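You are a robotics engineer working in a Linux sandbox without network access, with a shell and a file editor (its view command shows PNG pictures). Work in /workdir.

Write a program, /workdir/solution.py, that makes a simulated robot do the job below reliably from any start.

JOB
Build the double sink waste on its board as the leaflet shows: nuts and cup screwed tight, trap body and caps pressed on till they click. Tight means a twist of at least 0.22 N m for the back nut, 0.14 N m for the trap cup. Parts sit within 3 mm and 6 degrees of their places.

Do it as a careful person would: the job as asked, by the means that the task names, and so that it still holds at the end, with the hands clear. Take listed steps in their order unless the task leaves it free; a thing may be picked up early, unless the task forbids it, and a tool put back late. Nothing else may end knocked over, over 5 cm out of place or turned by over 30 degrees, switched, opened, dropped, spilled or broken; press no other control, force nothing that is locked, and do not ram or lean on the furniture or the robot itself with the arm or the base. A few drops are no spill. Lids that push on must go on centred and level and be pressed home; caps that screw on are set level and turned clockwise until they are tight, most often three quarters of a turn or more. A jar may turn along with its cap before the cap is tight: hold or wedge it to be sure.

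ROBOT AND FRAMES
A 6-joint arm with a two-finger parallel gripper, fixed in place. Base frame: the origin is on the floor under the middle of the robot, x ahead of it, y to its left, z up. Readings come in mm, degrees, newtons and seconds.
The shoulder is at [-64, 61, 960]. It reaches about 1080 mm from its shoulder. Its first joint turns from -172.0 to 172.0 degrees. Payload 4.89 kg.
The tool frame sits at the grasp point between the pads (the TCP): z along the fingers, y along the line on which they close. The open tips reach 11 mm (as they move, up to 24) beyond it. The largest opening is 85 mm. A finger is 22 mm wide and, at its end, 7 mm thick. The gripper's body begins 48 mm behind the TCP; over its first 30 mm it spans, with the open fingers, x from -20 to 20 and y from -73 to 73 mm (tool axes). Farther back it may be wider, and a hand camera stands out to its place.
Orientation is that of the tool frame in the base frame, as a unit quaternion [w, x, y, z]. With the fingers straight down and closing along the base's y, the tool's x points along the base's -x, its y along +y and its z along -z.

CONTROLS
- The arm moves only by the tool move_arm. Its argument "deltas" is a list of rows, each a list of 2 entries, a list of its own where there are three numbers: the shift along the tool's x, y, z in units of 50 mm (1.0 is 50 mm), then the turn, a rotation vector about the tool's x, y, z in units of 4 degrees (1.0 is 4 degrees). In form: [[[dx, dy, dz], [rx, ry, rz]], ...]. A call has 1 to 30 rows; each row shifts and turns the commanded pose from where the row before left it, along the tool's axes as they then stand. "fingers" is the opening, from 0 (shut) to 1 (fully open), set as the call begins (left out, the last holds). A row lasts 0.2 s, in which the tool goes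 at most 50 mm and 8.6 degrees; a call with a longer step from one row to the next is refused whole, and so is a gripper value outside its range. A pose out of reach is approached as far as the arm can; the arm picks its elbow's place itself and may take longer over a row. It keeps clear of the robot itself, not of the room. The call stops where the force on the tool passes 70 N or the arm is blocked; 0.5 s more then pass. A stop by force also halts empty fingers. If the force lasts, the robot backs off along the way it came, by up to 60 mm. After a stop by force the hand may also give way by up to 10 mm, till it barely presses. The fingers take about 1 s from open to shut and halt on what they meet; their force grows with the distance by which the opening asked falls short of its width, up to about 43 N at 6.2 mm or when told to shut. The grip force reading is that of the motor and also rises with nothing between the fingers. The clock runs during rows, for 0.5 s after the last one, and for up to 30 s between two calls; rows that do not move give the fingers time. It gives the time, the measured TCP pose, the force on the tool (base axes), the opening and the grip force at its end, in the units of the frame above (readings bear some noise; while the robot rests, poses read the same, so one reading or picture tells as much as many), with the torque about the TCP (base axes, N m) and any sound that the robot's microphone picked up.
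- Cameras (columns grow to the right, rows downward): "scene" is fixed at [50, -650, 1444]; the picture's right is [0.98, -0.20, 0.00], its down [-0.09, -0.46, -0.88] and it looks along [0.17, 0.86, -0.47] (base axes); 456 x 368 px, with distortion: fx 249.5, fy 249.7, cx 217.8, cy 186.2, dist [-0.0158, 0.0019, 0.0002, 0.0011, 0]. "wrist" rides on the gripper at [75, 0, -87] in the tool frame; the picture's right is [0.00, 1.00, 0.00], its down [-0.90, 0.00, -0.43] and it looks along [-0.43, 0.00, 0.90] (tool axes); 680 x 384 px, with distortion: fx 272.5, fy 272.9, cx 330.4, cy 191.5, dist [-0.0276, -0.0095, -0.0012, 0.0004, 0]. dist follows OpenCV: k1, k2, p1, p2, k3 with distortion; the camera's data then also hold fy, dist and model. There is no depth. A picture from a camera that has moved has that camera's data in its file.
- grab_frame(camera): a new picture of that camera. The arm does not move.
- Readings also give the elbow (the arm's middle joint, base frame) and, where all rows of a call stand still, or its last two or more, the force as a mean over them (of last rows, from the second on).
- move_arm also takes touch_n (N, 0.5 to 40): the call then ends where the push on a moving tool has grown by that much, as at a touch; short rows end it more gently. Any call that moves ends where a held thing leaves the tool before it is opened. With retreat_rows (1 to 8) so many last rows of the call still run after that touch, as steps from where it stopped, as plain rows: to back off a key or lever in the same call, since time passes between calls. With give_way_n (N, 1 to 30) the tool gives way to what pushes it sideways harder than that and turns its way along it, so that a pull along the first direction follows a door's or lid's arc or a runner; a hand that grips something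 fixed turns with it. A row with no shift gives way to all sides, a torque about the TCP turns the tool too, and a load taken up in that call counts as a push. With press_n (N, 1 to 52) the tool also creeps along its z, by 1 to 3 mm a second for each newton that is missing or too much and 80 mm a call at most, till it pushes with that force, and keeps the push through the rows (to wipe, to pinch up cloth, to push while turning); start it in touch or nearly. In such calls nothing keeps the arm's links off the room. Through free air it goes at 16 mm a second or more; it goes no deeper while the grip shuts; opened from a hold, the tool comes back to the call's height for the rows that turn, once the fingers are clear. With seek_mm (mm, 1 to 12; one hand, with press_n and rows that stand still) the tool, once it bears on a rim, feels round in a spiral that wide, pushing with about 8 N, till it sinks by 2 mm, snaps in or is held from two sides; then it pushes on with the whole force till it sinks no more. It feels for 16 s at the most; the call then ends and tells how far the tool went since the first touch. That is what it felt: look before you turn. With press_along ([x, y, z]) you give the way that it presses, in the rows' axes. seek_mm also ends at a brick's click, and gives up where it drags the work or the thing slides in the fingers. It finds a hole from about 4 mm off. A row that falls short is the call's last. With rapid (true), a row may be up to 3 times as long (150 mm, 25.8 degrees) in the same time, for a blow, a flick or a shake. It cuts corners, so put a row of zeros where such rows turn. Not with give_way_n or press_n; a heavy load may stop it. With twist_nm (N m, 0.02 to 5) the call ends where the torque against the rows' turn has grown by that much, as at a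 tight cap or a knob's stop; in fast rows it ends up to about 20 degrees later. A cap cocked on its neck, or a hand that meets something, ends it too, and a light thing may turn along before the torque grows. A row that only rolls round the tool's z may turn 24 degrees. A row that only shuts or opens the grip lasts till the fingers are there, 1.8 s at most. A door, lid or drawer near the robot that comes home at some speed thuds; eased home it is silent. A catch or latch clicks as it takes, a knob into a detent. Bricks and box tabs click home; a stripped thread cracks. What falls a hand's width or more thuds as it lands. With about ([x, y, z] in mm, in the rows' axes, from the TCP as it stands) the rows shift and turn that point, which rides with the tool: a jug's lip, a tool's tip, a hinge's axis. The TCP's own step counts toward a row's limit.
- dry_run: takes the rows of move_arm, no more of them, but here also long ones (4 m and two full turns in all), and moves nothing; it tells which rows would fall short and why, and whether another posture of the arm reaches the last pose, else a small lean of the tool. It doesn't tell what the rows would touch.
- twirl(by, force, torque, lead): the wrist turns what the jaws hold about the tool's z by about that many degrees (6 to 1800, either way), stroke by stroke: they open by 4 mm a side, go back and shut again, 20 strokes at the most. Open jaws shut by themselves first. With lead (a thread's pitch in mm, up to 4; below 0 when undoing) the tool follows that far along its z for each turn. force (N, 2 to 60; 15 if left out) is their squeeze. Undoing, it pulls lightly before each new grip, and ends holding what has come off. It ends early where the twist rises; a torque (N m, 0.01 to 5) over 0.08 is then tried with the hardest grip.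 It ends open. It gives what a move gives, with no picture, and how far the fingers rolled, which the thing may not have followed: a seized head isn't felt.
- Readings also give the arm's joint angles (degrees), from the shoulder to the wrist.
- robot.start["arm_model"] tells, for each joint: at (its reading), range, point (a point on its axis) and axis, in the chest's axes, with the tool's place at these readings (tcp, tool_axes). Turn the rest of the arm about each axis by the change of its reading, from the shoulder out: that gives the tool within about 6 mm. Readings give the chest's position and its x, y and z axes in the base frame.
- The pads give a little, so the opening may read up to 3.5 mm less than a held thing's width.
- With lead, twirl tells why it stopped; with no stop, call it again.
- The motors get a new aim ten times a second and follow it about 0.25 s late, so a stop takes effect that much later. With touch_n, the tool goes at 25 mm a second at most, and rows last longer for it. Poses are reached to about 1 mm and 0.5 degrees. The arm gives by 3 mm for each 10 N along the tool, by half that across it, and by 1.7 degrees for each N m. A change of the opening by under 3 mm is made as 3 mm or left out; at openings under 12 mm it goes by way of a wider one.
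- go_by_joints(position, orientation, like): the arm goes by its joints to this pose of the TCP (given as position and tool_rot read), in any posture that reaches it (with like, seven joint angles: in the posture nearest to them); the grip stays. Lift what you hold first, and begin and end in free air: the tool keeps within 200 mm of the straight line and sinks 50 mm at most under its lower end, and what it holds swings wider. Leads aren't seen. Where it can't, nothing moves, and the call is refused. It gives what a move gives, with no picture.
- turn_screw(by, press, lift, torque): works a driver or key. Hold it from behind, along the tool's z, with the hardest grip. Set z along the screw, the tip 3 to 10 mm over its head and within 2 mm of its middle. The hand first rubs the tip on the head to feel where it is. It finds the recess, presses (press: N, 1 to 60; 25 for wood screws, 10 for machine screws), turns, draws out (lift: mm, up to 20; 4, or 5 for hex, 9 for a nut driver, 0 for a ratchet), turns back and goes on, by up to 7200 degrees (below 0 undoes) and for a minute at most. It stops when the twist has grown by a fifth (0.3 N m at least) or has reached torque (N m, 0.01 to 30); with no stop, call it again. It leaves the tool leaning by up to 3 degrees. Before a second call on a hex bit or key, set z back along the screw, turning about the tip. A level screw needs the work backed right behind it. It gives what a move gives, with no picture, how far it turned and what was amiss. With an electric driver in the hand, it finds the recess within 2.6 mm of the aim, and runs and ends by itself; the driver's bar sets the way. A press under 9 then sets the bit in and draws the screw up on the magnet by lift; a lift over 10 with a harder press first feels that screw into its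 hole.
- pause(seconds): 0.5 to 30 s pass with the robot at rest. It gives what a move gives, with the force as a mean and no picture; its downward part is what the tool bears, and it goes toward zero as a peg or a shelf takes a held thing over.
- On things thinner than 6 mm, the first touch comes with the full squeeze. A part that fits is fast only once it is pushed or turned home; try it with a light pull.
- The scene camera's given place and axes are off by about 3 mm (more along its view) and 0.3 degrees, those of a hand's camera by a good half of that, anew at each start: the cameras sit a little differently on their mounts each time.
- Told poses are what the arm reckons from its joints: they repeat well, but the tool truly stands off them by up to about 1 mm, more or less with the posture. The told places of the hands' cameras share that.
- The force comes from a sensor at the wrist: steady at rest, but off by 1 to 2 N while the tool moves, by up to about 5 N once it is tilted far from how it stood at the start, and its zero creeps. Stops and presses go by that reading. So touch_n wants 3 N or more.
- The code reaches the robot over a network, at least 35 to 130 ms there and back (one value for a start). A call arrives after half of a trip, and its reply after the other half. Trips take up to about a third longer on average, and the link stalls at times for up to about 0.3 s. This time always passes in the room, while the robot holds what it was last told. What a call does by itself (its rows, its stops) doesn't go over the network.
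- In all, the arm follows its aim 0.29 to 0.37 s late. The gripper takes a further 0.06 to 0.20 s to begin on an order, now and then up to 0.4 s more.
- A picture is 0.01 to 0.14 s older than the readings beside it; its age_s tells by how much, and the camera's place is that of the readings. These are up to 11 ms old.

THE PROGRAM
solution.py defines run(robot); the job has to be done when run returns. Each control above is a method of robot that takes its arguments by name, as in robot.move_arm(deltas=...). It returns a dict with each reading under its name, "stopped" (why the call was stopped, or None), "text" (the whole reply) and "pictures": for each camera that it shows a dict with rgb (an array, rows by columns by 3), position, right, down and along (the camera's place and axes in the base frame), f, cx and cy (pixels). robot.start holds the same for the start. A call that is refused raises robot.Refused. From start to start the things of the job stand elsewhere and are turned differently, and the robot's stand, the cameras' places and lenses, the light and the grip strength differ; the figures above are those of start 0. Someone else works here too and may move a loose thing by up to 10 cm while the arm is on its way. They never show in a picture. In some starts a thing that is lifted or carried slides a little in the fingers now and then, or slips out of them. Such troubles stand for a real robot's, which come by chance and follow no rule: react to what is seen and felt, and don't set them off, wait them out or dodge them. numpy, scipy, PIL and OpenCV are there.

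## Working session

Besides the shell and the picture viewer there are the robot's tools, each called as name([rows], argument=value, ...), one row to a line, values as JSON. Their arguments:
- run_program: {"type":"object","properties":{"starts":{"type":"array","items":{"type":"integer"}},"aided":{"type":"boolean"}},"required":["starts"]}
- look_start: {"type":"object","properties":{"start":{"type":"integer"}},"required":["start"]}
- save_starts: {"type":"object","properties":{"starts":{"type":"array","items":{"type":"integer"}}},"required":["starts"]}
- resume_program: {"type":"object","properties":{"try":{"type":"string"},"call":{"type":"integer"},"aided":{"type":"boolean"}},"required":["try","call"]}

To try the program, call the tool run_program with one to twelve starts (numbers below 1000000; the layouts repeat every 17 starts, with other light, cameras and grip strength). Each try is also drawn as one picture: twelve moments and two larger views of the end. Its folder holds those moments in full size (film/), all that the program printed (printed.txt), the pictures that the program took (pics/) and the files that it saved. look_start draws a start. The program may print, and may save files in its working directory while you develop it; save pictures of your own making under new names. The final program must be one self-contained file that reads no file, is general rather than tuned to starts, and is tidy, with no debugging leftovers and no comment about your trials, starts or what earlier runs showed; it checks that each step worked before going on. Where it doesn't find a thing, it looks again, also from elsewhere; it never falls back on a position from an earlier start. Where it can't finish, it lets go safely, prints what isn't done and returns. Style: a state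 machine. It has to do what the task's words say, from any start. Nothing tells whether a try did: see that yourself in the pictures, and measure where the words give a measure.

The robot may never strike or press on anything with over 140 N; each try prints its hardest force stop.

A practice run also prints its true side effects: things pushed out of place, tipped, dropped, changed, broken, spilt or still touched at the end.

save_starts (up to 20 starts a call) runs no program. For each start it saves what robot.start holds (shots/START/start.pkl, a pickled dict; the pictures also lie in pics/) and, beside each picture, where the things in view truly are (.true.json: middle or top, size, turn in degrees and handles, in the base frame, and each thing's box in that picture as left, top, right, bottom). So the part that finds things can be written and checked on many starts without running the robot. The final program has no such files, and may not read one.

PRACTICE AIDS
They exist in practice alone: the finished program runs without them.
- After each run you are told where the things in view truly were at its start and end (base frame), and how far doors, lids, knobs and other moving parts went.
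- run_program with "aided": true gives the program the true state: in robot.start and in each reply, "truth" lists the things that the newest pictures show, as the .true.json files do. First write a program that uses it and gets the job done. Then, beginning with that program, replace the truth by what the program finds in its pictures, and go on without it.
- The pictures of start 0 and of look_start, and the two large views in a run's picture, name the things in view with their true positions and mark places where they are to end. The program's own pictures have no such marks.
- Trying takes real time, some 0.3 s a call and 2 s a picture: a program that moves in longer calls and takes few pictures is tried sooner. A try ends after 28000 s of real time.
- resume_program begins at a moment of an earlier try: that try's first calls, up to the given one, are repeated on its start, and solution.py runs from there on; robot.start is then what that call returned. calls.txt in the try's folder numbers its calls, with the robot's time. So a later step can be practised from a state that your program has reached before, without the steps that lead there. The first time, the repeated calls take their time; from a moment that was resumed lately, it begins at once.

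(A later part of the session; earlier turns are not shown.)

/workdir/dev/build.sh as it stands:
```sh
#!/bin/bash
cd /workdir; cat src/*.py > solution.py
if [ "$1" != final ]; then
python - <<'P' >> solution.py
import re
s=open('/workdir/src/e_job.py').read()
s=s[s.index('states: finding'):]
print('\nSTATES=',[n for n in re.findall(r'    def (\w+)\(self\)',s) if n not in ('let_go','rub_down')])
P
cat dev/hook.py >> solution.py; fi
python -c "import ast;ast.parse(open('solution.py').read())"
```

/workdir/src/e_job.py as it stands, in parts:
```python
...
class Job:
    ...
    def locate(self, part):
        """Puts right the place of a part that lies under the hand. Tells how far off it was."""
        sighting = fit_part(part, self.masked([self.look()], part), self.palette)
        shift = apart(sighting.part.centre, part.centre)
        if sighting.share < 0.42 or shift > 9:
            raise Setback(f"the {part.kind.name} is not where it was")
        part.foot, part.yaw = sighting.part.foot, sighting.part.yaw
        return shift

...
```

resume_program(try="046_start107", call=180)

```text
start 107: the program ran to its end; ended at 390 s after 14 calls; force stops 0; side effects: waste nut2 is still touched; picture: runs/048_start107/film.png
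truly, at the start (base frame, mm): twin pipe middle [724.0, 231.0, 766.0], turned -95.0 degrees; gasket middle [478.0, 422.0, 724.0], turned 94.0 degrees; seal ring middle [512.0, 531.0, 724.0], turned -135.0 degrees; gasket middle [645.0, -105.0, 724.0], turned -113.0 degrees; seal ring middle [471.0, 88.0, 724.0], turned 163.0 degrees; dip tube middle [490.0, 233.0, 743.0], turned 124.0 degrees; back nut middle [602.0, 537.0, 727.0], turned 73.0 degrees; blanking cap middle [446.0, 313.0, 729.0], turned -31.0 degrees; back nut middle [826.0, -60.0, 727.0], turned -135.0 degrees; blanking cap middle [691.0, 25.0, 729.0], turned -9.0 degrees; trap body middle [771.0, 553.0, 754.0], turned -97.0 degrees; trap cup middle [616.0, 7.0, 744.0], turned -133.0 degrees
truly, at the end (base frame, mm): twin pipe middle [724.0, 231.0, 766.0], turned -95.0 degrees; gasket middle [610.0, 140.0, 746.0], turned 97.0 degrees; seal ring middle [512.0, 531.0, 724.0], turned -135.0 degrees; gasket middle [610.0, 360.0, 746.0], turned -108.0 degrees; seal ring middle [471.0, 88.0, 724.0], turned 163.0 degrees; dip tube middle [490.0, 233.0, 743.0], turned 124.0 degrees; back nut middle [610.0, 140.0, 757.0], turned 62.0 degrees; blanking cap middle [446.0, 313.0, 729.0], turned -31.0 degrees; back nut middle [610.0, 360.0, 757.0], turned -148.0 degrees; blanking cap middle [691.0, 25.0, 729.0], turned -9.0 degrees; trap body middle [771.0, 553.0, 754.0], turned -97.0 degrees; trap cup middle [616.0, 7.0, 744.0], turned -133.0 degrees; leaflet middle [884.0, 250.0, 853.0], turned -90.0 degrees
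[(59.5, 0.61, ''), (60.1, 0.57, ''), (61.1, 0.58, ''), (61.9, 0.81, ''), (63.0, 0.67, ''), (63.9, 0.66, ''), (65.0, 0.78, ''), (66.0, 0.7, ''), (67.2, 0.59, ''), (68.3, 0.62, ''), (69.3, 0.62, ''), (70.6, 0.58, ''), (71.4, 0.52, ''), (72.5, 0.48, '')]
```

```bash
cd /workdir && cat src/d_plan.py | sed -n 1,70p; cat /tmp/audit.py
```

```text
# ---------------------------------------------------------------- planning

PAD_HALF_WIDTH = 11.0
ROOM_ROUND_PART = 13.5
UPSIDE_DOWN = 140.0
LOW_RING = 10.0
LEANS = (0, 10, 15, 20, 25, 30, 35, 40, 45, 50, 55)


@dataclass(frozen=True)
class Fit:
    """How a kind of part goes on. Levels are those of its foot above the table."""
    kind: Kind
    sides: tuple        # its seats, along the board from the middle
    home: float         # level when it is home
    rest: float         # level at which it first comes to rest
    entry: float        # level at which it passes the top of what it goes on
    feel_gap: float     # opening at which the fingertips land on its top
    push: float = 0.0
    clicks: bool = False
    torque: float = 0.0


LEAFLET = (Fit(GASKET, (-110, 110), 22, 73.5, 75, 50),
           Fit(NUT, (-110, 110), 30, 36.5, 75, 50, torque=0.5),
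           Fit(SEAL, (-110, 110), 47, 47, 75, 43, push=12),
           Fit(PIPE, (0,), 55, 55, 75, 28, push=20),
           Fit(CAP, (-68, 68), 126, 127, 140, 13, push=22, clicks=True),
           Fit(BODY, (0,), 126, 127.3, 147, 39, push=32, clicks=True),
           Fit(TUBE, (0,), 174, 174, 194, 18, push=15),
           Fit(CUP, (0,), 182, 189, 220, 20, push=15, torque=0.33))


@dataclass(eq=False)
class Grip:
    """A part, and the tool's pose at which the fingers hold it there."""
    part: Part
    pose: Pose

    @property
    def width(self):
        return self.part.width(self.pose.yaw)

    def pose_for(self, foot, turn=0.0):
        """The tool's pose that brings the part to this foot, turned by so much."""
        turned = rotation(turn * UP)
        return Pose(foot + turned @ (self.pose.at - self.part.foot), self.pose.yaw + turn, turned @ self.pose.lean)

    def part_at(self, pose):
        turned, yaw = pose.axes @ self.pose.axes.T, self.part.yaw + pose.yaw - self.pose.yaw
        return Part(self.part.kind, pose.at + turned @ (self.part.foot - self.pose.at), yaw,
                    rotation(-yaw * UP) @ turned @ self.part.axes)

    def swung(self, angle, level):
        """This grip after a swing of the hand about its closing line, with the part resting on this level."""
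        pose = Pose(self.pose.at, self.pose.yaw, self.pose.lean + lean_toward(self.pose.yaw + 180, angle))
        part = self.part_at(pose)
        return Grip(part.resting_on(level), pose.moved((level - part.bottom) * UP))


def grip_pose(part, yaw, lean=0.0):
    """The pose that grips the part by its upper end. With a lean above zero the camera is on top."""
    kind, axis = part.kind, UP if part.by_wall else part.axes[:, 2]
    pose = Pose(np.zeros(3), yaw, lean_toward(yaw + 180, lean))
    fingers = pose.axes[:, 2]
    cos, sin = -axis @ fingers, np.linalg.norm(np.cross(axis, fingers))
    depth = kind.height / 2 if part.end_on(yaw) else kind.height - kind.grip_level - PAD_HALF_WIDTH * sin
    beyond = min(12 * sin, 6, kind.radius - 2.5 - PAD_HALF_WIDTH * abs(cos))
    level = kind.height - depth if part.tilt < UPSIDE_DOWN else depth
import glob,re,sys,collections,numpy as np
tw=collections.defaultdict(list); sh=collections.defaultdict(list); att=collections.defaultdict(collections.Counter); fmax=[]; odd=[]; heard=collections.Counter(); clicks=collections.defaultdict(list)
for f in sorted(sum((glob.glob(f'runs/{r}_*/trace.txt') for r in sys.argv[1:]),[])):
    L=open(f).read().split('\n'); blocks=[]; 
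    for l in L:
        if l.startswith('== '): blocks.append((l,[]))
        elif blocks: blocks[-1][1].append(l)
    m=0
    for h,b in blocks:
        st=h.split()[1]; k=' '.join(h.split()[2:4]) if 'gasket' not in h else 'gasket'
        for l in b:
            x=re.search(r'F \[(.*?)\]',l)
            if x: m=max(m,np.linalg.norm([float(v) for v in x.group(1).split()]))
            x=re.search(r"'heard': '(.*?)'",l)
            if x: heard[(st,k,x.group(1))]+=1
        if st=='screw':
            mz=[float(re.search(r'Mz (\S+)',l).group(1)) for l in b if ' Mz ' in l]; tw[k].append(max(mz))
        if st=='pick' and not any('!!' in l for l in b):
            sh[k]+= [float(l.split()[-1]) for l in b if l.startswith('   fit')]
        if st=='check': att[k][sum('-> feel_top' in l for l in b)]+=1
    fmax.append(m)
print('max force',max(fmax).round(1))
for k,v in tw.items(): print('twist',k,len(v),min(v),max(v))
for k,v in sh.items(): print('share',k,np.percentile(v,[0,5,50]).round(2))
for k,v in att.items(): print('feels',k,dict(v))
print(dict(heard))
```

```bash
cd /workdir && sed -i 's/if sighting.share < 0.42 or shift > 9:/if sighting.share < 0.3 or shift > 9:/' src/e_job.py && dev/build.sh final && cp solution.py dev/final_v4.py && wc -l solution.py && tail -8 solution.py && grep -n "open(\|pickle\|truth\|imwrite\|np.save\|STATES" solution.py; grep -n "print(" solution.py; python -m pyflakes solution.py 2>&1 | head
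```

```text
1706 solution.py
                arm.move(arm.aim.raised_to(self.scene.table), step=5, touch_n=6)
            arm.set_gap(arm.gap + ROOM_ROUND_PART)
        arm.move(self.linkage.within_reach(arm.aim.raised_to(max(arm.aim.at[2], USUAL_TABLE_HEIGHT + 340))))
        return None


def run(robot):
    Job(robot).run()
809:        guesses = [guess for guess in guess_places(model, views, palette, half_width, 150) if is_open(guess)]
1024:    def is_open(self, part):
1446:                if part and scene.is_open(part):
639:    def footprint(self):
1015:        self.blocked = np.vstack([self.blocked, part.footprint() + (0, 0, 0, 20)])
1030:        touched = (plan_gaps(part.footprint(), pillars) < 0).any(0)
1208:                shapes = np.vstack([shapes, grip.part_at(pose).footprint()])
1266:                print(f"{state.__name__}: {setback}")
1270:                print(f"{state.__name__}: {reason}")
1273:            print(f"not done: {fit.kind.name}")
1696:            print(f"set_aside: {reason}")
python3.13: No module named pyflakes
```

```bash
cd /workdir && cat src/b_view.py && sed -n 140,440p src/c_parts.py
```

```text
# ---------------------------------------------------------------- pictures

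class View:
    """One picture with its camera. mount holds the wrist camera's error: a shift and a turn in tool axes."""

    def __init__(self, picture, pose=None, gap=FULL_GAP, mount=np.zeros(6)):
        self.rgb = picture["rgb"].astype(np.float32)
        self.focal = np.array([picture["f"], picture["fy"]])
        self.middle = np.array([picture["cx"], picture["cy"]])
        self.distortion = picture["dist"]
        self.told_eye = np.array(picture["position"], float)
        self.told_axes = np.array([picture["right"], picture["down"], picture["along"]], float).T
        self.tool_axes = np.eye(3) if pose is None else pose.axes
        self.pose = pose
        self.images = {}
        self.remount(mount)
        self.clear = np.ones(self.rgb.shape[:2], np.float32)
        if pose is not None:
            self._mask_fingers(gap)

    def remount(self, mount):
        self.eye = self.told_eye + self.tool_axes @ mount[:3]
        self.axes = rotation(self.tool_axes @ mount[3:]) @ self.told_axes

    def _mask_fingers(self, gap):
        half, tip = gap / 2, tip_reach(gap)
        outlines = ([(11, half - 0.5, tip), (11, half + 8, tip), (11, half - 0.5, tip - 40), (11, half + 8, tip - 40)],
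                    [(10, half, tip - 6), (10, half + 12, tip - 6), (13, half, tip - 50), (13, half + 18, tip - 50)],
                    [(13, half, tip - 40), (13, half + 32, tip - 40), (14, half - 3, -75), (14, 75, -70)])
        for outline in outlines:
            for side in (-1, 1):
                corners = np.array([(way * x, side * y, z) for x, y, z in outline for way in (-1, 1)])
                self._mask(self.project(self.pose.at + corners @ self.tool_axes.T, 0.1))
        self.clear[-20:] = 0
        self.clear = cv2.erode(self.clear, np.ones((3, 3)))

    def _mask(self, pixels):
        cv2.fillConvexPoly(self.clear, cv2.convexHull(pixels.round().astype(np.int32)), 0)

    def without(self, parts):
        """A copy in which all that these parts cover counts as unseen."""
        view = copy.copy(self)
        view.clear = self.clear.copy()
        for part in parts:
            for rod in part.kind.rods:
                view._mask(self.project(part.to_base(rod.outline(part.from_base(self.eye), 6)[:, 0])))
        return view

    def project(self, points, field_of_view=0.5):
        """Pixels of these points; those far off the camera's axis land outside the picture."""
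        local = (points - self.eye) @ self.axes
        depth = np.maximum(local[..., 2], field_of_view * np.linalg.norm(local, axis=-1))
        x, y = local[..., 0] / depth, local[..., 1] / depth
        k1, k2, p1, p2, k3 = self.distortion
        r2 = np.minimum(x * x + y * y, 2.5)
        gain = 1 + r2 * (k1 + r2 * (k2 + r2 * k3))
        bent = np.stack([x * gain + 2 * p1 * x * y + p2 * (r2 + 2 * x * x),
                         y * gain + p1 * (r2 + 2 * y * y) + 2 * p2 * x * y], -1)
        return bent * self.focal + self.middle

    def sees(self, pixels):
        return sample(self.clear, pixels) > 0.99


def sample(image, pixels):
    """The image's values at an array of pixels; zero outside."""
    maps = pixels.astype(np.float32).reshape(-1, pixels.shape[-2], 2)
    return cv2.remap(image, maps, None, cv2.INTER_LINEAR).reshape(pixels.shape[:-1] + image.shape[2:])


def plan_grid(middle, half_width, cell, z):
    """A level square of points round middle."""
    steps = np.arange(-half_width, half_width + cell / 2, cell)
    x, y = np.meshgrid(middle[0] + steps, middle[1] + steps, indexing="ij")
    return np.stack([x, y, np.full_like(x, z)], -1)


def ring_kernel(inner, outer, cell):
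    radius = np.linalg.norm(plan_grid((0, 0), cell * np.ceil(outer / cell), cell, 0), axis=-1)
    kernel = ((radius >= inner) & (radius <= outer)).astype(np.float32)
    return kernel / kernel.sum()


def peaks(score, spacing, count):
    """Indices of the highest local maxima, best first."""
    found = np.argwhere((score == ndimage.maximum_filter(score, spacing)) & (score > 0))
    return [tuple(index) for index in found[np.argsort(-score[tuple(found.T)])[:count]]]


def find_edges(image, view, pixels, normals, search):
    """Along each outward normal: how far off the image falls most steeply, and by how much."""
    offsets = np.arange(-search - 2.5, search + 2.6, 0.5)
    probes = pixels[:, None] + offsets[:, None] * normals[:, None]
    fall = -ndimage.gaussian_filter1d(sample(image, probes), 1.6, axis=1, order=1, mode="nearest")
    seen = ndimage.minimum_filter1d(view.sees(probes), 9, axis=1)
    summit = (fall >= np.roll(fall, 1, 1)) & (fall > np.roll(fall, -1, 1)) & seen & (abs(offsets) <= search)
    merit = np.where(summit, fall * (1 - 0.5 * (offsets / search) ** 2), 0)
    best, rows = np.clip(merit.argmax(1), 1, len(offsets) - 2), np.arange(len(pixels))
    before, here, after = fall[rows, best - 1], fall[rows, best], fall[rows, best + 1]
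    between = np.clip(0.5 * (before - after) / np.minimum(before - 2 * here + after, -1e-9), -1, 1)
    return offsets[best] + 0.5 * between, np.where(merit[rows, best] > 0, 6 * here, 0), seen[:, len(offsets) // 2]


def fit_edges(contours, guess, spread, searches):
    """Moves the parameters till the model's contours lie on the pictures' edges.

    contours(parameters) lists (view, image, least contrast, trace); trace(parameters) gives the pixels of
    contour points and their outward normals. spread is how far each parameter may stray from the guess.
    Returns the parameters, and how many contour points lie on an edge and how many are in view.
    """
    basis = np.diag(spread)[np.greater(spread, 0)]
    values, strayed = np.array(guess, float), np.zeros(len(basis))
    for search in searches:
        slopes, misses, hit, in_view = [], [], 0, 0
        for view, image, contrast, trace in contours(values):
            pixels, normals = trace(values)
            miss, strength, seen = find_edges(image, view, pixels, normals, search)
            good = seen & (strength > contrast)
            slope = [((trace(values + 0.01 * nudge)[0] - pixels) * normals).sum(1) / 0.01 for nudge in basis]
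            slopes.append(np.array(slope).T[good])
            misses.append(miss[good])
            hit, in_view = hit + (good & (abs(miss) < 1.3)).sum(), in_view + seen.sum()
        if not slopes:
            break
        slope, miss, change = np.vstack(slopes), np.concatenate(misses), np.zeros(len(basis))
        for scale in (search, search / 2, search / 4, search / 4):
            weighted = slope.T / (1 + ((miss - slope @ change) / max(scale, 0.6)) ** 2) ** 2
            change = np.linalg.solve(weighted @ slope + np.eye(len(basis)), weighted @ miss - strayed)
        values, strayed = values + change @ basis, strayed + change
    return values, hit, in_view


def trace_points(view, points, along, outward):
    """Pixels and outward normals of contour points, given their tangents and outward directions."""
    pixels = view.project(points)
    tangent = unit(view.project(points + 0.1 * along) - pixels)
    normals = tangent[:, ::-1] * (1, -1)
    return pixels, normals * np.sign(((view.project(points + 0.1 * outward) - pixels) * normals).sum(1))[:, None]


# ---------------------------------------------------------------- the board

USUAL_TABLE_HEIGHT = 720.0
WASTE_SPACING, WASTE_HEIGHT, SHOULDER_HEIGHT = 220.0, 75.0, 47.0
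BORE_RADIUS = 16.0


def table_direction(pictures, hub):
    """Azimuth of the blue work table in the first pictures, or None."""
    grid = plan_grid(hub, 1000, 10, USUAL_TABLE_HEIGHT)
    blue = np.zeros(grid.shape[:2], bool)
    for picture in pictures.values():
        view = View(picture)
        colour = sample(view.rgb, view.project(grid)) + 5
        blue |= (colour[..., 2] > 1.2 * colour[..., 0]) & (colour[..., 2] > 40)
    radius = np.linalg.norm((grid - hub)[..., :2], axis=-1)
    blue = ndimage.binary_opening(blue & (radius > 400) & (radius < 1000), np.ones((5, 5)))
    return bearing(unit((grid - hub)[blue][:, :2]).sum(0)) if blue.sum() > 200 else None


def spot_wastes(view):
    """Tops of the two wastes: black bores of the right size and spacing with wood between. None if not seen."""
    cell = 2.0
    grid = plan_grid(view.pose.at, 520, cell, USUAL_TABLE_HEIGHT + WASTE_HEIGHT)
    pixels = view.project(grid)
    shade = np.log(sample(view.rgb.mean(2), pixels) + 15)
    seen = cv2.erode(view.sees(pixels).astype(np.uint8), np.ones((19, 19)))
    score = cv2.filter2D(shade, -1, ring_kernel(17, 25, cell)) - cv2.filter2D(shade, -1, ring_kernel(0, 13, cell))
    spots = peaks(score * seen, 21, 8)
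    best, best_score = None, 0.6
    for k, first in enumerate(spots):
        for second in spots[:k]:
            scale = WASTE_SPACING / apart(grid[first], grid[second])
            tops = view.eye + scale * (np.array([grid[first], grid[second]]) - view.eye)
            between = tops[0] + np.linspace(0.35, 0.65, 15)[:, None] * (tops[1] - tops[0]) - 57 * UP
            red, _, blue = sample(view.rgb, view.project(between)).T
            merit = min(score[first], score[second]) - abs(np.log(scale))
            if 0.8 < scale < 1.25 and (red > 1.5 * blue).mean() > 0.3 and merit > best_score:
                best, best_score = tops, merit
    return best


def calibrate(views, tops):
    """Fits the wastes' tops and the camera's mounting error to the bores' rims in all these views."""
    angles = np.arange(0, 360, 9.0)

    def contours(_):
        def rim(view, k):
            def trace(values):
                view.remount(values[6:12])
                centre = at_height(values[2 * k:2 * k + 2], values[4])
                return trace_points(view, centre + values[5] * heading(angles), heading(angles + 90), heading(angles))
            return trace
        return [(view, -view.rgb.mean(2), 20, rim(view, k)) for view in views for k in (0, 1)]

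    guess = [*tops[0][:2], *tops[1][:2], tops[0][2], BORE_RADIUS] + [0.0] * 6
    spread = [20, 20, 20, 20, 20, 0.5, 2, 2, 0, 0.2, 0.2, 0.2]
    values, hit, seen = fit_edges(contours, guess, spread, (14, 10, 6, 3, 2, 2))
    tops = np.array([at_height(values[:2], values[4]), at_height(values[2:4], values[4])])
    return tops, values[6:], hit / max(seen, 1)

        return abs(self.axes[:, 2] @ heading(yaw + 90)) > 0.83

    def width(self, yaw):
        return self.kind.height if self.end_on(yaw) else WALL_WIDTH if self.by_wall else self.kind.width

    def to_base(self, points):
        return self.foot + np.asarray(points, float) @ self.axes.T

    def from_base(self, points):
        return (points - self.foot) @ self.axes

    def moved(self, shift=0.0, turn=0.0, tip=(0, 0, 0)):
        """The part shifted, and turned and tipped about its centre."""
        part = Part(self.kind, self.foot, self.yaw + turn, rotation(tip) @ self.tipped)
        part.foot = self.foot + self.centre - part.centre + shift
        return part

    def turned_over(self):
        return self.moved(tip=180 * self.tipped[:, 0])

    def resting_on(self, level):
        return self.moved((level - self.bottom) * UP)

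    def _spines(self):
        """For each rod: its ends, the higher one first, how far it bulges above and below them, and its radius."""
        for rod in self.kind.rods:
            ends = self.to_base([rod.start, rod.end])
            slope = unit(ends[1] - ends[0])[2]
            yield ends[::-1] if slope > 0 else ends, rod.radius * np.sqrt(max(0, 1 - slope ** 2)), rod.radius

    @property
    def bottom(self):
        return self.foot[2] if self.upright else min(ends[1, 2] - bulge for ends, bulge, _ in self._spines())

    @property
    def summit(self):
        return self.foot[2] + self.kind.height if self.upright else self.pillars()[:, 2].max()

    def pillars(self):
        """Upright cylinders (x, y, top, radius) that cover the part."""
        return np.array([(*(point + bulge * UP), radius) for ends, bulge, radius in self._spines()
                         for point in np.linspace(*ends, int(1.9 + apart(*ends) / 15))])

    def footprint(self):
        """Discs (x, y, z, radius) that cover the part's plan, at the level of its bottom."""
        discs = self.pillars()
        discs[:, 2] = self.bottom
        return discs


@dataclass
class Sighting:
    """A part as fitted, with the numbers of its outline's points that lie on an edge and that are in view."""
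    part: Part
    hit: int
    seen: int

    @property
    def share(self):
        return self.hit / max(self.seen, 20)


def outline(rods, eye, spacing=4.0):
    """The outline of several rods together."""
    pieces = []
    for rod in rods:
        rows = rod.outline(eye, spacing)
        for other in rods:
            if other is not rod:
                rows = rows[~other.pierced(eye, rows[:, 0])]
        pieces.append(rows)
    return np.concatenate(pieces)


def ramp(values, low, high):
    return np.clip((values - low) / (high - low), 0, 1)


class Palette:
    """Turns pictures into images in which parts of one colour stand out, whatever the light."""
    CONTRAST = {"white": 0.14, "hollow": 0.1, "grey": 0.1, "blue": 0.15, "black": 0.12}

    def __init__(self, views, board_view, board_points):
        colours = np.concatenate([view.rgb[view.clear > 0] for view in views])
        self.table = np.median(colours[colours[:, 2] > 1.1 * colours[:, 0]], 0).astype(np.float32)
        wood = sample(board_view.rgb, board_view.project(board_points))
        self.wood = wood[np.argsort(self._redness(wood / self.table))[int(0.7 * len(wood))]]

    @staticmethod
    def _redness(colours):
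        return (colours[..., 0] - colours[..., 2]) / (colours[..., 0] + colours[..., 2] + 0.3)

    def _warmth(self, view, table):
        """0 where the picture has the table's colour, 1 where it has the board's."""
        return self._redness(view.rgb / table) / self._redness(self.wood / table)

    def _table_in(self, view):
        """The table's colour in this view, which shifts with the sheen on it."""
        bare = view.rgb[(view.clear > 0) & (abs(self._warmth(view, self.table)) < 0.33)]
        return np.median(bare, 0) if len(bare) > 10000 else self.table

    def image(self, view, name):
        """A colour's name gives its contrast image; with ' area', the likelihood of such a part at each pixel."""
        if not view.images:
            table = self._table_in(view)
            red, green, blue = np.moveaxis(view.rgb / table, 2, 0)
            warmth, light = self._warmth(view, table), (green + blue) / 2
            white = np.minimum(warmth, 1.9 * (1 - warmth))
            black = ramp(-light, -0.55, -0.3)
            pale = np.maximum(ramp(white, 0.1, 0.28), ramp(-light, -0.35, -0.25))
            view.images.update({"white": white, "white area": pale,
                                "hollow": red - blue, "hollow area": np.maximum(pale, ramp(-light, -0.75, -0.5)),
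                                "grey": red - blue, "grey area": pale,
                                "blue": blue - red, "blue area": ramp(blue - red, 0.15, 0.45),
                                "black": -light, "black area": black,
                                "not table": ramp(warmth, 0.2, 0.36)})
        return view.images[name]

    def on_plan(self, views, name, grid):
        """For each point of the grid, the least value that the image has there in any view; -1 if unseen."""
        least = np.full(grid.shape[:2], 2, np.float32)
        for view in views:
            pixels = view.project(grid)
            least = np.where(view.sees(pixels), np.minimum(least, sample(self.image(view, name), pixels)), least)
        return np.where(least > 1.5, -1, least)


def fit_outline(guess, views, palette, searches, plan=15, height=0, turn=15, tilt=0):
    """The part moved onto its outline, with the numbers of outline points that lie on an edge and that are in view.

    plan, height, turn and tilt tell how far it may stray from the guess.
    """
    kind = guess.kind
    colour, rods = (kind.colour, kind.rods) if tilt else guess.looks

    def placed(values):
        return guess.moved(values[:3], values[3], (values[4], values[5], 0))

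    def contours(values):
        listed = []
        for view in views:
            def trace(values, view=view, rows=outline(rods, placed(values).from_base(view.eye))):
                part = placed(values)
                turned = rows @ part.axes.T
                pixels, normals = trace_points(view, turned[:, 0] + part.foot, turned[:, 1], turned[:, 2])
                return pixels + values[6] * normals, normals
            if view.sees(trace(values)[0]).sum() > 5:
                listed.append((view, palette.image(view, colour), palette.CONTRAST[colour], trace))
        return listed

    turn = turn if kind.period or not guess.upright else 0
    values, hit, seen = fit_edges(contours, np.zeros(7), (plan, plan, height, turn, tilt, tilt, 0.25), searches)
    return Sighting(placed(values), hit, seen)


def best_of(sightings):
    return max(sightings, key=lambda sighting: 2 * sighting.hit - sighting.seen)


def fit_part(guess, views, palette, **spread):
    """Fits a part's place to the views; a standing trap body's outlet is sought all round."""
    sighting = fit_outline(guess, views, palette, (8, 5, 3, 2), **spread)
    if guess.kind is BODY and guess.upright:
        best = best_of(fit_outline(sighting.part.moved(turn=turn), views, palette, (7, 3), plan=0, turn=8)
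                       for turn in range(-180, 180, 12))
        sighting = fit_outline(best.part, views, palette, (8, 5, 3, 2), **spread)
    return sighting


def match(plan, inside, outside):
    """How much better the plan is filled under inside than under outside, with the pattern at each place."""
    def mean(image, kernel):
        return cv2.filter2D(image, -1, kernel.astype(np.float32) / kernel.sum(), borderType=cv2.BORDER_CONSTANT)
    return mean(np.maximum(plan, 0), inside) - mean(np.where(plan < 0, 0.3, plan).astype(np.float32), outside)


def guess_places(model, views, palette, half_width, count, least=0.12):
    """The model, shifted and turned to those places round it where the views hint at such a part."""
    kind, (colour, rods), cell = model.kind, model.looks, 2.5
    level = model.to_base(np.add(rods[0].start, rods[0].end) / 2)[2]
    grid = plan_grid(model.centre, half_width, cell, level)
    plan = palette.on_plan(views, colour + " area", grid)
    extent = max(apart(pillar, model.centre) + pillar[3] for pillar in model.pillars()) + 10
    patch = plan_grid(model.centre, cell * np.ceil(extent / cell), cell, level)
    turns, scores = np.arange(0, (kind.period or 1) if model.upright else 360, 5 if kind is PIPE else 15), []
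    for turn in turns:
        inside = np.any([rod.holds(model.moved(turn=turn).from_base(patch)) for rod in rods], 0)
        if kind is TUBE or not model.upright:
            inside = ndimage.binary_fill_holes(inside)
        margin = cell * ndimage.distance_transform_edt(~inside)
        scores.append(match(plan, inside, (margin > 3) & (margin < 9)))
    best = np.argmax(scores, 0)
    return [model.moved(at_height(grid[index] - model.centre, 0), turns[best[index]])
            for index in peaks(np.max(scores, 0) - least, 9, count)]


def resting_models(kind, middle):
    """The part in each of the ways in which it may have come to rest at middle, on the table or on the board."""
    parts = [Part(kind, middle, 0.0, rotation((tilt, 0, 0)) @ rotation(spin * UP))
             for tilt, spin in ((0, 0), *kind.falls)]
    return [part.moved(middle - part.centre).resting_on(middle[2] + level)
            for part in parts for level in (0, BOARD_HEIGHT)]


def overlap(part, other):
    """How deep two parts' plans reach into each other; below zero, the room between them."""
    return -plan_gaps(part.pillars(), other.pillars()).min()


def find_parts(models, views, palette, half_width, is_open):
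    """Sightings of separate parts like these models on open places round them, best first."""
    sightings, found = [], []
    for model in models:
        guesses = [guess for guess in guess_places(model, views, palette, half_width, 150) if is_open(guess)]
        for guess in guesses[:model.kind.count + 6]:
            near = sorted((view for view in views if view.sees(view.project(guess.centre[None]))[0]),
                          key=lambda view: np.linalg.norm(view.eye - guess.foot))[:4]
            sightings.append(fit_outline(guess, near, palette, (6, 4, 2, 2)))
    for sighting in sorted(sightings, key=lambda sighting: -sighting.share):
        if sighting.share >= 0.3 and all(overlap(sighting.part, other.part) < 8 for other in found):
            found.append(sighting)
    return found


def hollowness(part, views):
    """How much darker than its rim the middle of the part's top looks; None if no view faces it."""
    kind, ring, shades = part.kind, heading(np.arange(0, 360, 15.0)), []
    for view in views:
        rim, middle = (view.project(part.to_base(kind.height * UP + radius * ring))
                       for radius in (kind.radius - 2.2, 0.4 * kind.radius))
        if unit(part.from_base(view.eye) - kind.height * UP)[2] > 0.3 and view.sees(middle).all():
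            shades.append(np.log(np.median(sample(view.rgb, rim)) / np.median(sample(view.rgb, middle))))
    return np.median(shades) if shades else None


def fit_any_way(kind, views, palette, middle):
    """The part near middle, which may stand, lie or lean in any way; None if there is none."""
    def free_fit(guess):
        return fit_outline(guess, views, palette, (12, 8, 5, 3, 2, 2), height=10, tilt=20)

    guesses = [guess for model in resting_models(kind, middle)
               for guess in guess_places(model, views, palette, 90, 1, 0)]
    if not guesses:
        return None
    best = best_of(fit_outline(guess, views, palette, (12, 8, 5, 3, 2, 2), height=10) for guess in guesses[:2])
    if best.share < 0.85:
        if kind.wall:
            guesses += [guesses[0].moved(tip=35 * heading(way)).resting_on(middle[2]) for way in range(0, 360, 60)]
        best = best_of(free_fit(guess) for guess in guesses)
    part = best.part
    if best.share < 0.5:
        return None
    if kind.blind:
        top, foot = (hollowness(end, views) for end in (part, part.turned_over()))
        if (0.2 if top is None else top) > (0.2 if foot is None else foot):
            part = part.turned_over() if part.upright else free_fit(part.turned_over()).part
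    elif not kind.period and part.tilt > 90:
        part = part.turned_over()
    if part.tilt < 20 and part.summit - part.bottom < kind.height + 6:
        part = Part(kind, part.centre - kind.height / 2 * UP, bearing(part.axes[:, 0]))
    for level in (middle[2], middle[2] + BOARD_HEIGHT):
        if abs(part.bottom - level) < 3.5:
            part = part.resting_on(level)
    return part


def find_leaflet(views, palette, middle, back):
    """Upright cylinders that cover the leaflet, which leans back behind the board; none if it is not seen."""
    cell, half_width = 4.0, 210.0
    grid = plan_grid(middle + 200 * heading(back), 400, cell, middle[2] + 5)
    plan = palette.on_plan(views, "not table", grid)
    best_score, best = 0.35, None
    for yaw in back + np.arange(-15, 16, 1.5):
        depth, width = np.moveaxis(plan_grid((0, 0), 252, cell, 0) @ rotation(yaw * UP), 2, 0)[:2]
        inside = (depth > 0) & (depth < 40) & (abs(width) < half_width)
        before = (depth > -14) & (depth < -2) & (abs(width) < half_width)
        beside = (depth > 0) & (depth < 40) & (abs(abs(width) - half_width - 15) < 13)
        score = (match(plan, inside, before) + match(plan, inside, beside)) / 2
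        score[(grid - middle) @ heading(back) < 90] = 0
        if score.max() > best_score:
            best_score, best = score.max(), (grid[np.unravel_index(score.argmax(), score.shape)], yaw)
    if best is None:
        return np.zeros((0, 4))
    foot, yaw = best
    return np.array([(*(foot + (depth + 8) * heading(yaw) + width * heading(yaw + 90) + (1.96 * depth + 12) * UP), 10)
                     for depth in np.linspace(0, 128, 12) for width in np.linspace(-203, 203, 30)])


def find_table_edge(views, palette, middle):
    """The outline of the table's top on the plan, as far as it is seen."""
    grid = plan_grid(middle, 640, 8, middle[2])
    plan = palette.on_plan(views, "not table", grid)
    bare = (plan >= 0) & (plan < 0.5) & (palette.on_plan(views, "black area", grid) < 0.1)
    labels, _ = ndimage.label(ndimage.binary_opening(bare, np.ones((3, 3))))
    largest = np.bincount(labels[labels > 0]).argmax()
    return cv2.convexHull(grid[labels == largest][:, :2].astype(np.float32))
```

run_program(starts=[114,115,116,117,118,119,120,121,122,123,124,125], aided=false)

```text
start 114: the program ran to its end; ended at 880 s after 429 calls; force stops 0; side effects: none; picture: runs/049_start114/film.png
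truly, at the start (base frame, mm): twin pipe middle [880.0, 390.0, 766.0], turned -85.0 degrees; gasket middle [624.0, 359.0, 724.0], turned 157.0 degrees; seal ring middle [878.0, 586.0, 724.0], turned -107.0 degrees; gasket middle [763.0, 160.0, 724.0], turned 59.0 degrees; seal ring middle [645.0, 224.0, 724.0], turned 32.0 degrees; dip tube middle [837.0, 163.0, 743.0], turned -76.0 degrees; back nut middle [793.0, 706.0, 727.0], turned -37.0 degrees; blanking cap middle [673.0, 445.0, 729.0], turned 178.0 degrees; back nut middle [841.0, -24.0, 727.0], turned 174.0 degrees; blanking cap middle [629.0, 519.0, 729.0], turned -37.0 degrees; trap body middle [678.0, 750.0, 754.0], turned -30.0 degrees; trap cup middle [645.0, 88.0, 744.0], turned 173.0 degrees
truly, at the end (base frame, mm): twin pipe middle [760.0, 400.0, 821.0], turned -90.0 degrees; gasket middle [760.0, 510.0, 746.0], turned 61.0 degrees; back nut middle [760.0, 290.0, 757.0], turned -49.0 degrees; blanking cap middle [760.0, 332.0, 855.0], turned 177.0 degrees; back nut middle [760.0, 510.0, 757.0], turned 162.0 degrees; blanking cap middle [761.0, 467.0, 856.0], turned -37.0 degrees; trap body middle [775.0, 400.0, 880.0], turned -90.0 degrees; trap cup middle [760.0, 400.0, 927.0], turned 173.0 degrees; leaflet middle [1034.0, 400.0, 853.0], turned -90.0 degrees

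start 115: the program ran to its end; ended at 872 s after 410 calls; force stops 0; side effects: none; picture: runs/049_start115/film.png
truly, at the start (base frame, mm): twin pipe middle [734.0, 405.0, 766.0], turned -84.0 degrees; gasket middle [572.0, 647.0, 724.0], turned -38.0 degrees; seal ring middle [622.0, 513.0, 724.0], turned -176.0 degrees; gasket middle [547.0, 418.0, 724.0], turned 97.0 degrees; seal ring middle [527.0, 282.0, 724.0], turned -153.0 degrees; dip tube middle [650.0, -23.0, 743.0], turned 110.0 degrees; back nut middle [743.0, 631.0, 727.0], turned 32.0 degrees; blanking cap middle [492.0, 353.0, 729.0], turned -80.0 degrees; back nut middle [748.0, -111.0, 727.0], turned -171.0 degrees; blanking cap middle [715.0, 0.0, 729.0], turned -66.0 degrees; trap body middle [532.0, 522.0, 754.0], turned 157.0 degrees; trap cup middle [772.0, 202.0, 744.0], turned -162.0 degrees
truly, at the end (base frame, mm): twin pipe middle [660.0, 300.0, 821.0], turned -90.0 degrees; gasket middle [660.0, 410.0, 746.0], turned -35.0 degrees; seal ring middle [660.0, 410.0, 771.0], turned -176.0 degrees; gasket middle [660.0, 190.0, 746.0], turned 102.0 degrees; back nut middle [660.0, 410.0, 757.0], turned 24.0 degrees; blanking cap middle [660.0, 232.0, 855.0], turned -80.0 degrees; back nut middle [660.0, 190.0, 757.0], turned -179.0 degrees; blanking cap middle [660.0, 368.0, 855.0], turned -66.0 degrees; trap body middle [675.0, 300.0, 880.0], turned -90.0 degrees; trap cup middle [660.0, 300.0, 927.0], turned -163.0 degrees; leaflet middle [931.0, 272.0, 853.0], turned -90.0 degrees

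start 116: the program ran to its end; ended at 781 s after 384 calls; force stops 0; side effects: none; picture: runs/049_start116/film.png
truly, at the start (base frame, mm): twin pipe middle [823.0, 225.0, 766.0], turned -91.0 degrees; gasket middle [597.0, 373.0, 724.0], turned 19.0 degrees; seal ring middle [571.0, 556.0, 724.0], turned -116.0 degrees; gasket middle [588.0, 219.0, 724.0], turned -21.0 degrees; seal ring middle [576.0, 64.0, 724.0], turned 11.0 degrees; dip tube middle [772.0, -100.0, 743.0], turned 49.0 degrees; back nut middle [804.0, 423.0, 727.0], turned 175.0 degrees; blanking cap middle [722.0, 426.0, 729.0], turned 108.0 degrees; back nut middle [799.0, -174.0, 727.0], turned 120.0 degrees; blanking cap middle [640.0, -146.0, 729.0], turned 64.0 degrees; trap body middle [789.0, 553.0, 754.0], turned -11.0 degrees; trap cup middle [779.0, -15.0, 744.0], turned 20.0 degrees
truly, at the end (base frame, mm): twin pipe middle [710.0, 200.0, 821.0], turned -90.0 degrees; gasket middle [710.0, 310.0, 746.0], turned 28.0 degrees; seal ring middle [710.0, 310.0, 771.0], turned -116.0 degrees; back nut middle [710.0, 310.0, 757.0], turned 166.0 degrees; blanking cap middle [710.0, 268.0, 856.0], turned 107.0 degrees; back nut middle [710.0, 90.0, 757.0], turned 109.0 degrees; blanking cap middle [710.0, 132.0, 855.0], turned 64.0 degrees; trap body middle [725.0, 201.0, 880.0], turned -89.0 degrees; trap cup middle [710.0, 200.0, 927.0], turned 20.0 degrees; leaflet middle [975.0, 277.0, 853.0], turned -91.0 degrees

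start 117: the program ran to its end; ended at 1053 s after 507 calls; force stops 0; side effects: none; picture: runs/049_start117/film.png
truly, at the start (base frame, mm): twin pipe middle [757.0, 284.0, 766.0], turned -90.0 degrees; gasket middle [682.0, 593.0, 724.0], turned 120.0 degrees; seal ring middle [601.0, 663.0, 724.0], turned 1.0 degrees; gasket middle [521.0, 201.0, 724.0], turned -128.0 degrees; seal ring middle [569.0, -28.0, 724.0], turned 53.0 degrees; dip tube middle [708.0, -34.0, 743.0], turned 6.0 degrees; back nut middle [531.0, 409.0, 727.0], turned 18.0 degrees; blanking cap middle [482.0, 495.0, 729.0], turned 82.0 degrees; back nut middle [816.0, -2.0, 727.0], turned -17.0 degrees; blanking cap middle [555.0, 549.0, 729.0], turned 129.0 degrees; trap body middle [823.0, 558.0, 754.0], turned 9.0 degrees; trap cup middle [543.0, 108.0, 744.0], turned -14.0 degrees
truly, at the end (base frame, mm): twin pipe middle [660.0, 300.0, 821.0], turned -90.0 degrees; gasket middle [660.0, 190.0, 746.0], turned -126.0 degrees; back nut middle [660.0, 190.0, 757.0], turned 6.0 degrees; blanking cap middle [660.0, 232.0, 855.0], turned 123.0 degrees; back nut middle [660.0, 410.0, 757.0], turned -25.0 degrees; blanking cap middle [660.0, 368.0, 855.0], turned 166.0 degrees; trap body middle [675.0, 300.0, 880.0], turned -90.0 degrees; trap cup middle [660.0, 300.0, 927.0], turned -14.0 degrees; leaflet middle [922.0, 268.0, 853.0], turned -88.0 degrees
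set_aside: the part slipped out of the fingers
put_on: the part slipped out of the fingers

start 118: the program ran to its end; ended at 828 s after 396 calls; force stops 0; side effects: none; picture: runs/049_start118/film.png
truly, at the start (base frame, mm): twin pipe middle [818.0, 306.0, 766.0], turned -86.0 degrees; gasket middle [564.0, 406.0, 724.0], turned -167.0 degrees; seal ring middle [743.0, 564.0, 724.0], turned -178.0 degrees; gasket middle [795.0, 58.0, 724.0], turned 121.0 degrees; seal ring middle [892.0, 37.0, 724.0], turned 174.0 degrees; dip tube middle [572.0, 26.0, 743.0], turned 143.0 degrees; back nut middle [827.0, 637.0, 727.0], turned -108.0 degrees; blanking cap middle [641.0, 452.0, 729.0], turned -12.0 degrees; back nut middle [603.0, 107.0, 727.0], turned 163.0 degrees; blanking cap middle [602.0, 194.0, 729.0], turned 111.0 degrees; trap body middle [638.0, 522.0, 754.0], turned -98.0 degrees; trap cup middle [697.0, 73.0, 744.0], turned 121.0 degrees
truly, at the end (base frame, mm): twin pipe middle [710.0, 300.0, 821.0], turned -90.0 degrees; seal ring middle [711.0, 410.0, 771.0], turned -178.0 degrees; gasket middle [710.0, 410.0, 746.0], turned 104.0 degrees; back nut middle [710.0, 410.0, 757.0], turned -88.0 degrees; blanking cap middle [710.0, 368.0, 855.0], turned -13.0 degrees; back nut middle [710.0, 190.0, 757.0], turned 153.0 degrees; blanking cap middle [710.0, 232.0, 855.0], turned 111.0 degrees; trap body middle [725.0, 300.0, 880.0], turned -91.0 degrees; trap cup middle [710.0, 300.0, 927.0], turned 120.0 degrees; leaflet middle [982.0, 312.0, 853.0], turned -90.0 degrees

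start 119: the program ran to its end; ended at 857 s after 413 calls; force stops 0; side effects: none; picture: runs/049_start119/film.png
truly, at the start (base frame, mm): twin pipe middle [774.0, 421.0, 766.0], turned 81.0 degrees; gasket middle [577.0, 579.0, 724.0], turned -27.0 degrees; seal ring middle [516.0, 422.0, 724.0], turned 39.0 degrees; gasket middle [548.0, 332.0, 724.0], turned -91.0 degrees; seal ring middle [528.0, 249.0, 724.0], turned -83.0 degrees; dip tube middle [745.0, 224.0, 743.0], turned -25.0 degrees; back nut middle [597.0, 719.0, 727.0], turned 105.0 degrees; blanking cap middle [572.0, 500.0, 729.0], turned 117.0 degrees; back nut middle [592.0, 93.0, 727.0], turned 155.0 degrees; blanking cap middle [672.0, 143.0, 729.0], turned -117.0 degrees; trap body middle [751.0, 634.0, 754.0], turned -166.0 degrees; trap cup middle [830.0, 121.0, 744.0], turned -150.0 degrees
truly, at the end (base frame, mm): twin pipe middle [660.0, 401.0, 821.0], turned 90.0 degrees; seal ring middle [660.0, 510.0, 771.0], turned 39.0 degrees; gasket middle [660.0, 290.0, 746.0], turned -98.0 degrees; back nut middle [660.0, 510.0, 757.0], turned 95.0 degrees; blanking cap middle [660.0, 469.0, 855.0], turned 120.0 degrees; back nut middle [660.0, 290.0, 757.0], turned 144.0 degrees; blanking cap middle [660.0, 333.0, 855.0], turned -117.0 degrees; trap body middle [675.0, 400.0, 880.0], turned -91.0 degrees; trap cup middle [660.0, 401.0, 927.0], turned -150.0 degrees; leaflet middle [934.0, 400.0, 853.0], turned -90.0 degrees
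pick: the blanking cap is not where it was

start 120: the program ran to its end; ended at 968 s after 444 calls; force stops 0; side effects: none; picture: runs/049_start120/film.png
truly, at the start (base frame, mm): twin pipe middle [818.0, 317.0, 766.0], turned -84.0 degrees; gasket middle [705.0, 644.0, 724.0], turned -173.0 degrees; seal ring middle [568.0, 660.0, 724.0], turned 21.0 degrees; gasket middle [635.0, 87.0, 724.0], turned -167.0 degrees; seal ring middle [607.0, 176.0, 724.0], turned -151.0 degrees; dip tube middle [612.0, 249.0, 743.0], turned -147.0 degrees; back nut middle [686.0, 565.0, 727.0], turned -86.0 degrees; blanking cap middle [621.0, 426.0, 729.0], turned 112.0 degrees; back nut middle [774.0, 122.0, 727.0], turned -112.0 degrees; blanking cap middle [575.0, 535.0, 729.0], turned -18.0 degrees; trap body middle [818.0, 648.0, 754.0], turned 105.0 degrees; trap cup middle [831.0, 3.0, 744.0], turned 51.0 degrees
truly, at the end (base frame, mm): twin pipe middle [710.0, 350.0, 821.0], turned -90.0 degrees; seal ring middle [710.0, 460.0, 771.0], turned 28.0 degrees; gasket middle [710.0, 240.0, 746.0], turned -170.0 degrees; back nut middle [710.0, 460.0, 757.0], turned -97.0 degrees; blanking cap middle [710.0, 282.0, 855.0], turned 113.0 degrees; back nut middle [710.0, 240.0, 757.0], turned -121.0 degrees; blanking cap middle [710.0, 418.0, 855.0], turned 21.0 degrees; trap body middle [725.0, 350.0, 880.0], turned -90.0 degrees; trap cup middle [710.0, 350.0, 927.0], turned 45.0 degrees; leaflet middle [979.0, 349.0, 853.0], turned -89.0 degrees
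set_aside: the part slipped out of the fingers
pick: the twin pipe is not where it was

start 121: the program ran to its end; ended at 824 s after 394 calls; force stops 0; side effects: none; picture: runs/049_start121/film.png
truly, at the start (base frame, mm): twin pipe middle [769.0, 387.0, 766.0], turned -85.0 degrees; gasket middle [553.0, 630.0, 724.0], turned -88.0 degrees; seal ring middle [569.0, 547.0, 724.0], turned -173.0 degrees; gasket middle [553.0, -62.0, 724.0], turned -94.0 degrees; seal ring middle [572.0, 93.0, 724.0], turned -67.0 degrees; dip tube middle [786.0, -50.0, 743.0], turned 33.0 degrees; back nut middle [512.0, 464.0, 727.0], turned 163.0 degrees; blanking cap middle [560.0, 312.0, 729.0], turned 20.0 degrees; back nut middle [531.0, 211.0, 727.0], turned -86.0 degrees; blanking cap middle [533.0, 385.0, 729.0], turned -99.0 degrees; trap body middle [754.0, 635.0, 754.0], turned -121.0 degrees; trap cup middle [669.0, -79.0, 744.0], turned -149.0 degrees
truly, at the end (base frame, mm): twin pipe middle [660.0, 300.0, 821.0], turned -90.0 degrees; gasket middle [660.0, 410.0, 746.0], turned -84.0 degrees; seal ring middle [660.0, 410.0, 771.0], turned -174.0 degrees; back nut middle [660.0, 410.0, 757.0], turned 153.0 degrees; blanking cap middle [660.0, 232.0, 855.0], turned 21.0 degrees; back nut middle [660.0, 190.0, 757.0], turned -95.0 degrees; blanking cap middle [660.0, 368.0, 855.0], turned -100.0 degrees; trap body middle [675.0, 301.0, 880.0], turned -88.0 degrees; trap cup middle [660.0, 300.0, 927.0], turned -150.0 degrees; leaflet middle [924.0, 213.0, 853.0], turned -89.0 degrees

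start 122: the program ran to its end; ended at 810 s after 394 calls; force stops 0; side effects: none; picture: runs/049_start122/film.png
truly, at the start (base frame, mm): twin pipe middle [824.0, 246.0, 766.0], turned -85.0 degrees; gasket middle [588.0, 139.0, 724.0], turned -56.0 degrees; seal ring middle [722.0, 561.0, 724.0], turned 53.0 degrees; gasket middle [805.0, -23.0, 724.0], turned -10.0 degrees; seal ring middle [566.0, 43.0, 724.0], turned -22.0 degrees; dip tube middle [558.0, -56.0, 743.0], turned 33.0 degrees; back nut middle [612.0, 459.0, 727.0], turned -168.0 degrees; blanking cap middle [549.0, 292.0, 729.0], turned 142.0 degrees; back nut middle [790.0, -123.0, 727.0], turned -131.0 degrees; blanking cap middle [605.0, 217.0, 729.0], turned -21.0 degrees; trap body middle [854.0, 478.0, 754.0], turned 54.0 degrees; trap cup middle [666.0, -40.0, 744.0], turned 108.0 degrees
truly, at the end (base frame, mm): twin pipe middle [710.0, 200.0, 821.0], turned -90.0 degrees; back nut middle [710.0, 90.0, 757.0], turned -176.0 degrees; blanking cap middle [710.0, 132.0, 855.0], turned 142.0 degrees; back nut middle [710.0, 310.0, 757.0], turned -140.0 degrees; blanking cap middle [710.0, 268.0, 855.0], turned -21.0 degrees; trap body middle [725.0, 200.0, 880.0], turned -90.0 degrees; trap cup middle [710.0, 200.0, 927.0], turned 108.0 degrees; leaflet middle [984.0, 200.0, 853.0], turned -90.0 degrees

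start 123: the program ran to its end; ended at 790 s after 382 calls; force stops 0; side effects: none; picture: runs/049_start123/film.png
truly, at the start (base frame, mm): twin pipe middle [821.0, 256.0, 766.0], turned -90.0 degrees; gasket middle [599.0, 540.0, 724.0], turned -9.0 degrees; seal ring middle [578.0, 245.0, 724.0], turned -29.0 degrees; gasket middle [601.0, 386.0, 724.0], turned 9.0 degrees; seal ring middle [708.0, -73.0, 724.0], turned -69.0 degrees; dip tube middle [800.0, 86.0, 743.0], turned -114.0 degrees; back nut middle [680.0, 606.0, 727.0], turned -90.0 degrees; blanking cap middle [610.0, 148.0, 729.0], turned -60.0 degrees; back nut middle [814.0, -27.0, 727.0], turned -15.0 degrees; blanking cap middle [703.0, 450.0, 729.0], turned -169.0 degrees; trap body middle [786.0, 511.0, 754.0], turned 51.0 degrees; trap cup middle [918.0, -11.0, 744.0], turned 18.0 degrees
truly, at the end (base frame, mm): twin pipe middle [710.0, 250.0, 821.0], turned -90.0 degrees; back nut middle [710.0, 360.0, 757.0], turned -100.0 degrees; blanking cap middle [710.0, 182.0, 855.0], turned -61.0 degrees; back nut middle [710.0, 140.0, 757.0], turned -24.0 degrees; blanking cap middle [710.0, 318.0, 855.0], turned -170.0 degrees; trap body middle [724.0, 251.0, 880.0], turned -88.0 degrees; trap cup middle [710.0, 250.0, 927.0], turned 18.0 degrees; leaflet middle [976.0, 285.0, 853.0], turned -91.0 degrees

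start 124: the program ran to its end; ended at 799 s after 381 calls; force stops 0; side effects: none; picture: runs/049_start124/film.png
truly, at the start (base frame, mm): twin pipe middle [724.0, 231.0, 766.0], turned -95.0 degrees; gasket middle [478.0, 422.0, 724.0], turned 94.0 degrees; seal ring middle [512.0, 531.0, 724.0], turned -135.0 degrees; gasket middle [645.0, -105.0, 724.0], turned -113.0 degrees; seal ring middle [471.0, 88.0, 724.0], turned 163.0 degrees; dip tube middle [490.0, 233.0, 743.0], turned 124.0 degrees; back nut middle [602.0, 537.0, 727.0], turned 73.0 degrees; blanking cap middle [446.0, 313.0, 729.0], turned -31.0 degrees; back nut middle [826.0, -60.0, 727.0], turned -135.0 degrees; blanking cap middle [691.0, 25.0, 729.0], turned -9.0 degrees; trap body middle [771.0, 553.0, 754.0], turned -97.0 degrees; trap cup middle [616.0, 7.0, 744.0], turned -133.0 degrees
truly, at the end (base frame, mm): twin pipe middle [610.0, 250.0, 821.0], turned -90.0 degrees; gasket middle [610.0, 140.0, 746.0], turned 93.0 degrees; back nut middle [610.0, 140.0, 757.0], turned 60.0 degrees; blanking cap middle [610.0, 182.0, 855.0], turned -32.0 degrees; back nut middle [610.0, 360.0, 757.0], turned -143.0 degrees; blanking cap middle [610.0, 317.0, 856.0], turned -9.0 degrees; trap body middle [625.0, 249.0, 880.0], turned -91.0 degrees; trap cup middle [610.0, 250.0, 927.0], turned -133.0 degrees; leaflet middle [884.0, 250.0, 853.0], turned -90.0 degrees

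start 125: the program ran to its end; ended at 910 s after 447 calls; force stops 0; side effects: none; picture: runs/049_start125/film.png
truly, at the start (base frame, mm): twin pipe middle [605.0, 365.0, 766.0], turned 4.0 degrees; gasket middle [722.0, 536.0, 724.0], turned -109.0 degrees; seal ring middle [448.0, 457.0, 724.0], turned 126.0 degrees; gasket middle [782.0, -51.0, 724.0], turned -37.0 degrees; seal ring middle [507.0, 286.0, 724.0], turned -176.0 degrees; dip tube middle [830.0, 32.0, 743.0], turned -124.0 degrees; back nut middle [782.0, 633.0, 727.0], turned 31.0 degrees; blanking cap middle [505.0, 170.0, 729.0], turned -30.0 degrees; back nut middle [557.0, 86.0, 727.0], turned 178.0 degrees; blanking cap middle [719.0, 185.0, 729.0], turned -27.0 degrees; trap body middle [595.0, 679.0, 754.0], turned 41.0 degrees; trap cup middle [681.0, 65.0, 744.0], turned -126.0 degrees
truly, at the end (base frame, mm): twin pipe middle [610.0, 301.0, 821.0], turned -90.0 degrees; gasket middle [610.0, 410.0, 746.0], turned -116.0 degrees; seal ring middle [610.0, 410.0, 771.0], turned 138.0 degrees; gasket middle [610.0, 190.0, 746.0], turned -31.0 degrees; seal ring middle [610.0, 190.0, 771.0], turned -176.0 degrees; back nut middle [610.0, 410.0, 757.0], turned 140.0 degrees; blanking cap middle [610.0, 232.0, 856.0], turned -29.0 degrees; back nut middle [610.0, 190.0, 757.0], turned 169.0 degrees; blanking cap middle [610.0, 368.0, 856.0], turned -47.0 degrees; trap body middle [494.0, 184.0, 754.0], turned -90.0 degrees; trap cup middle [479.0, 184.0, 808.0], turned -128.0 degrees
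pick: the dip tube is not where it was
put_on: the trap cup does not go on
set_aside: there is no free place on the table
set_aside: there is no free place on the table
not done: trap cup
```

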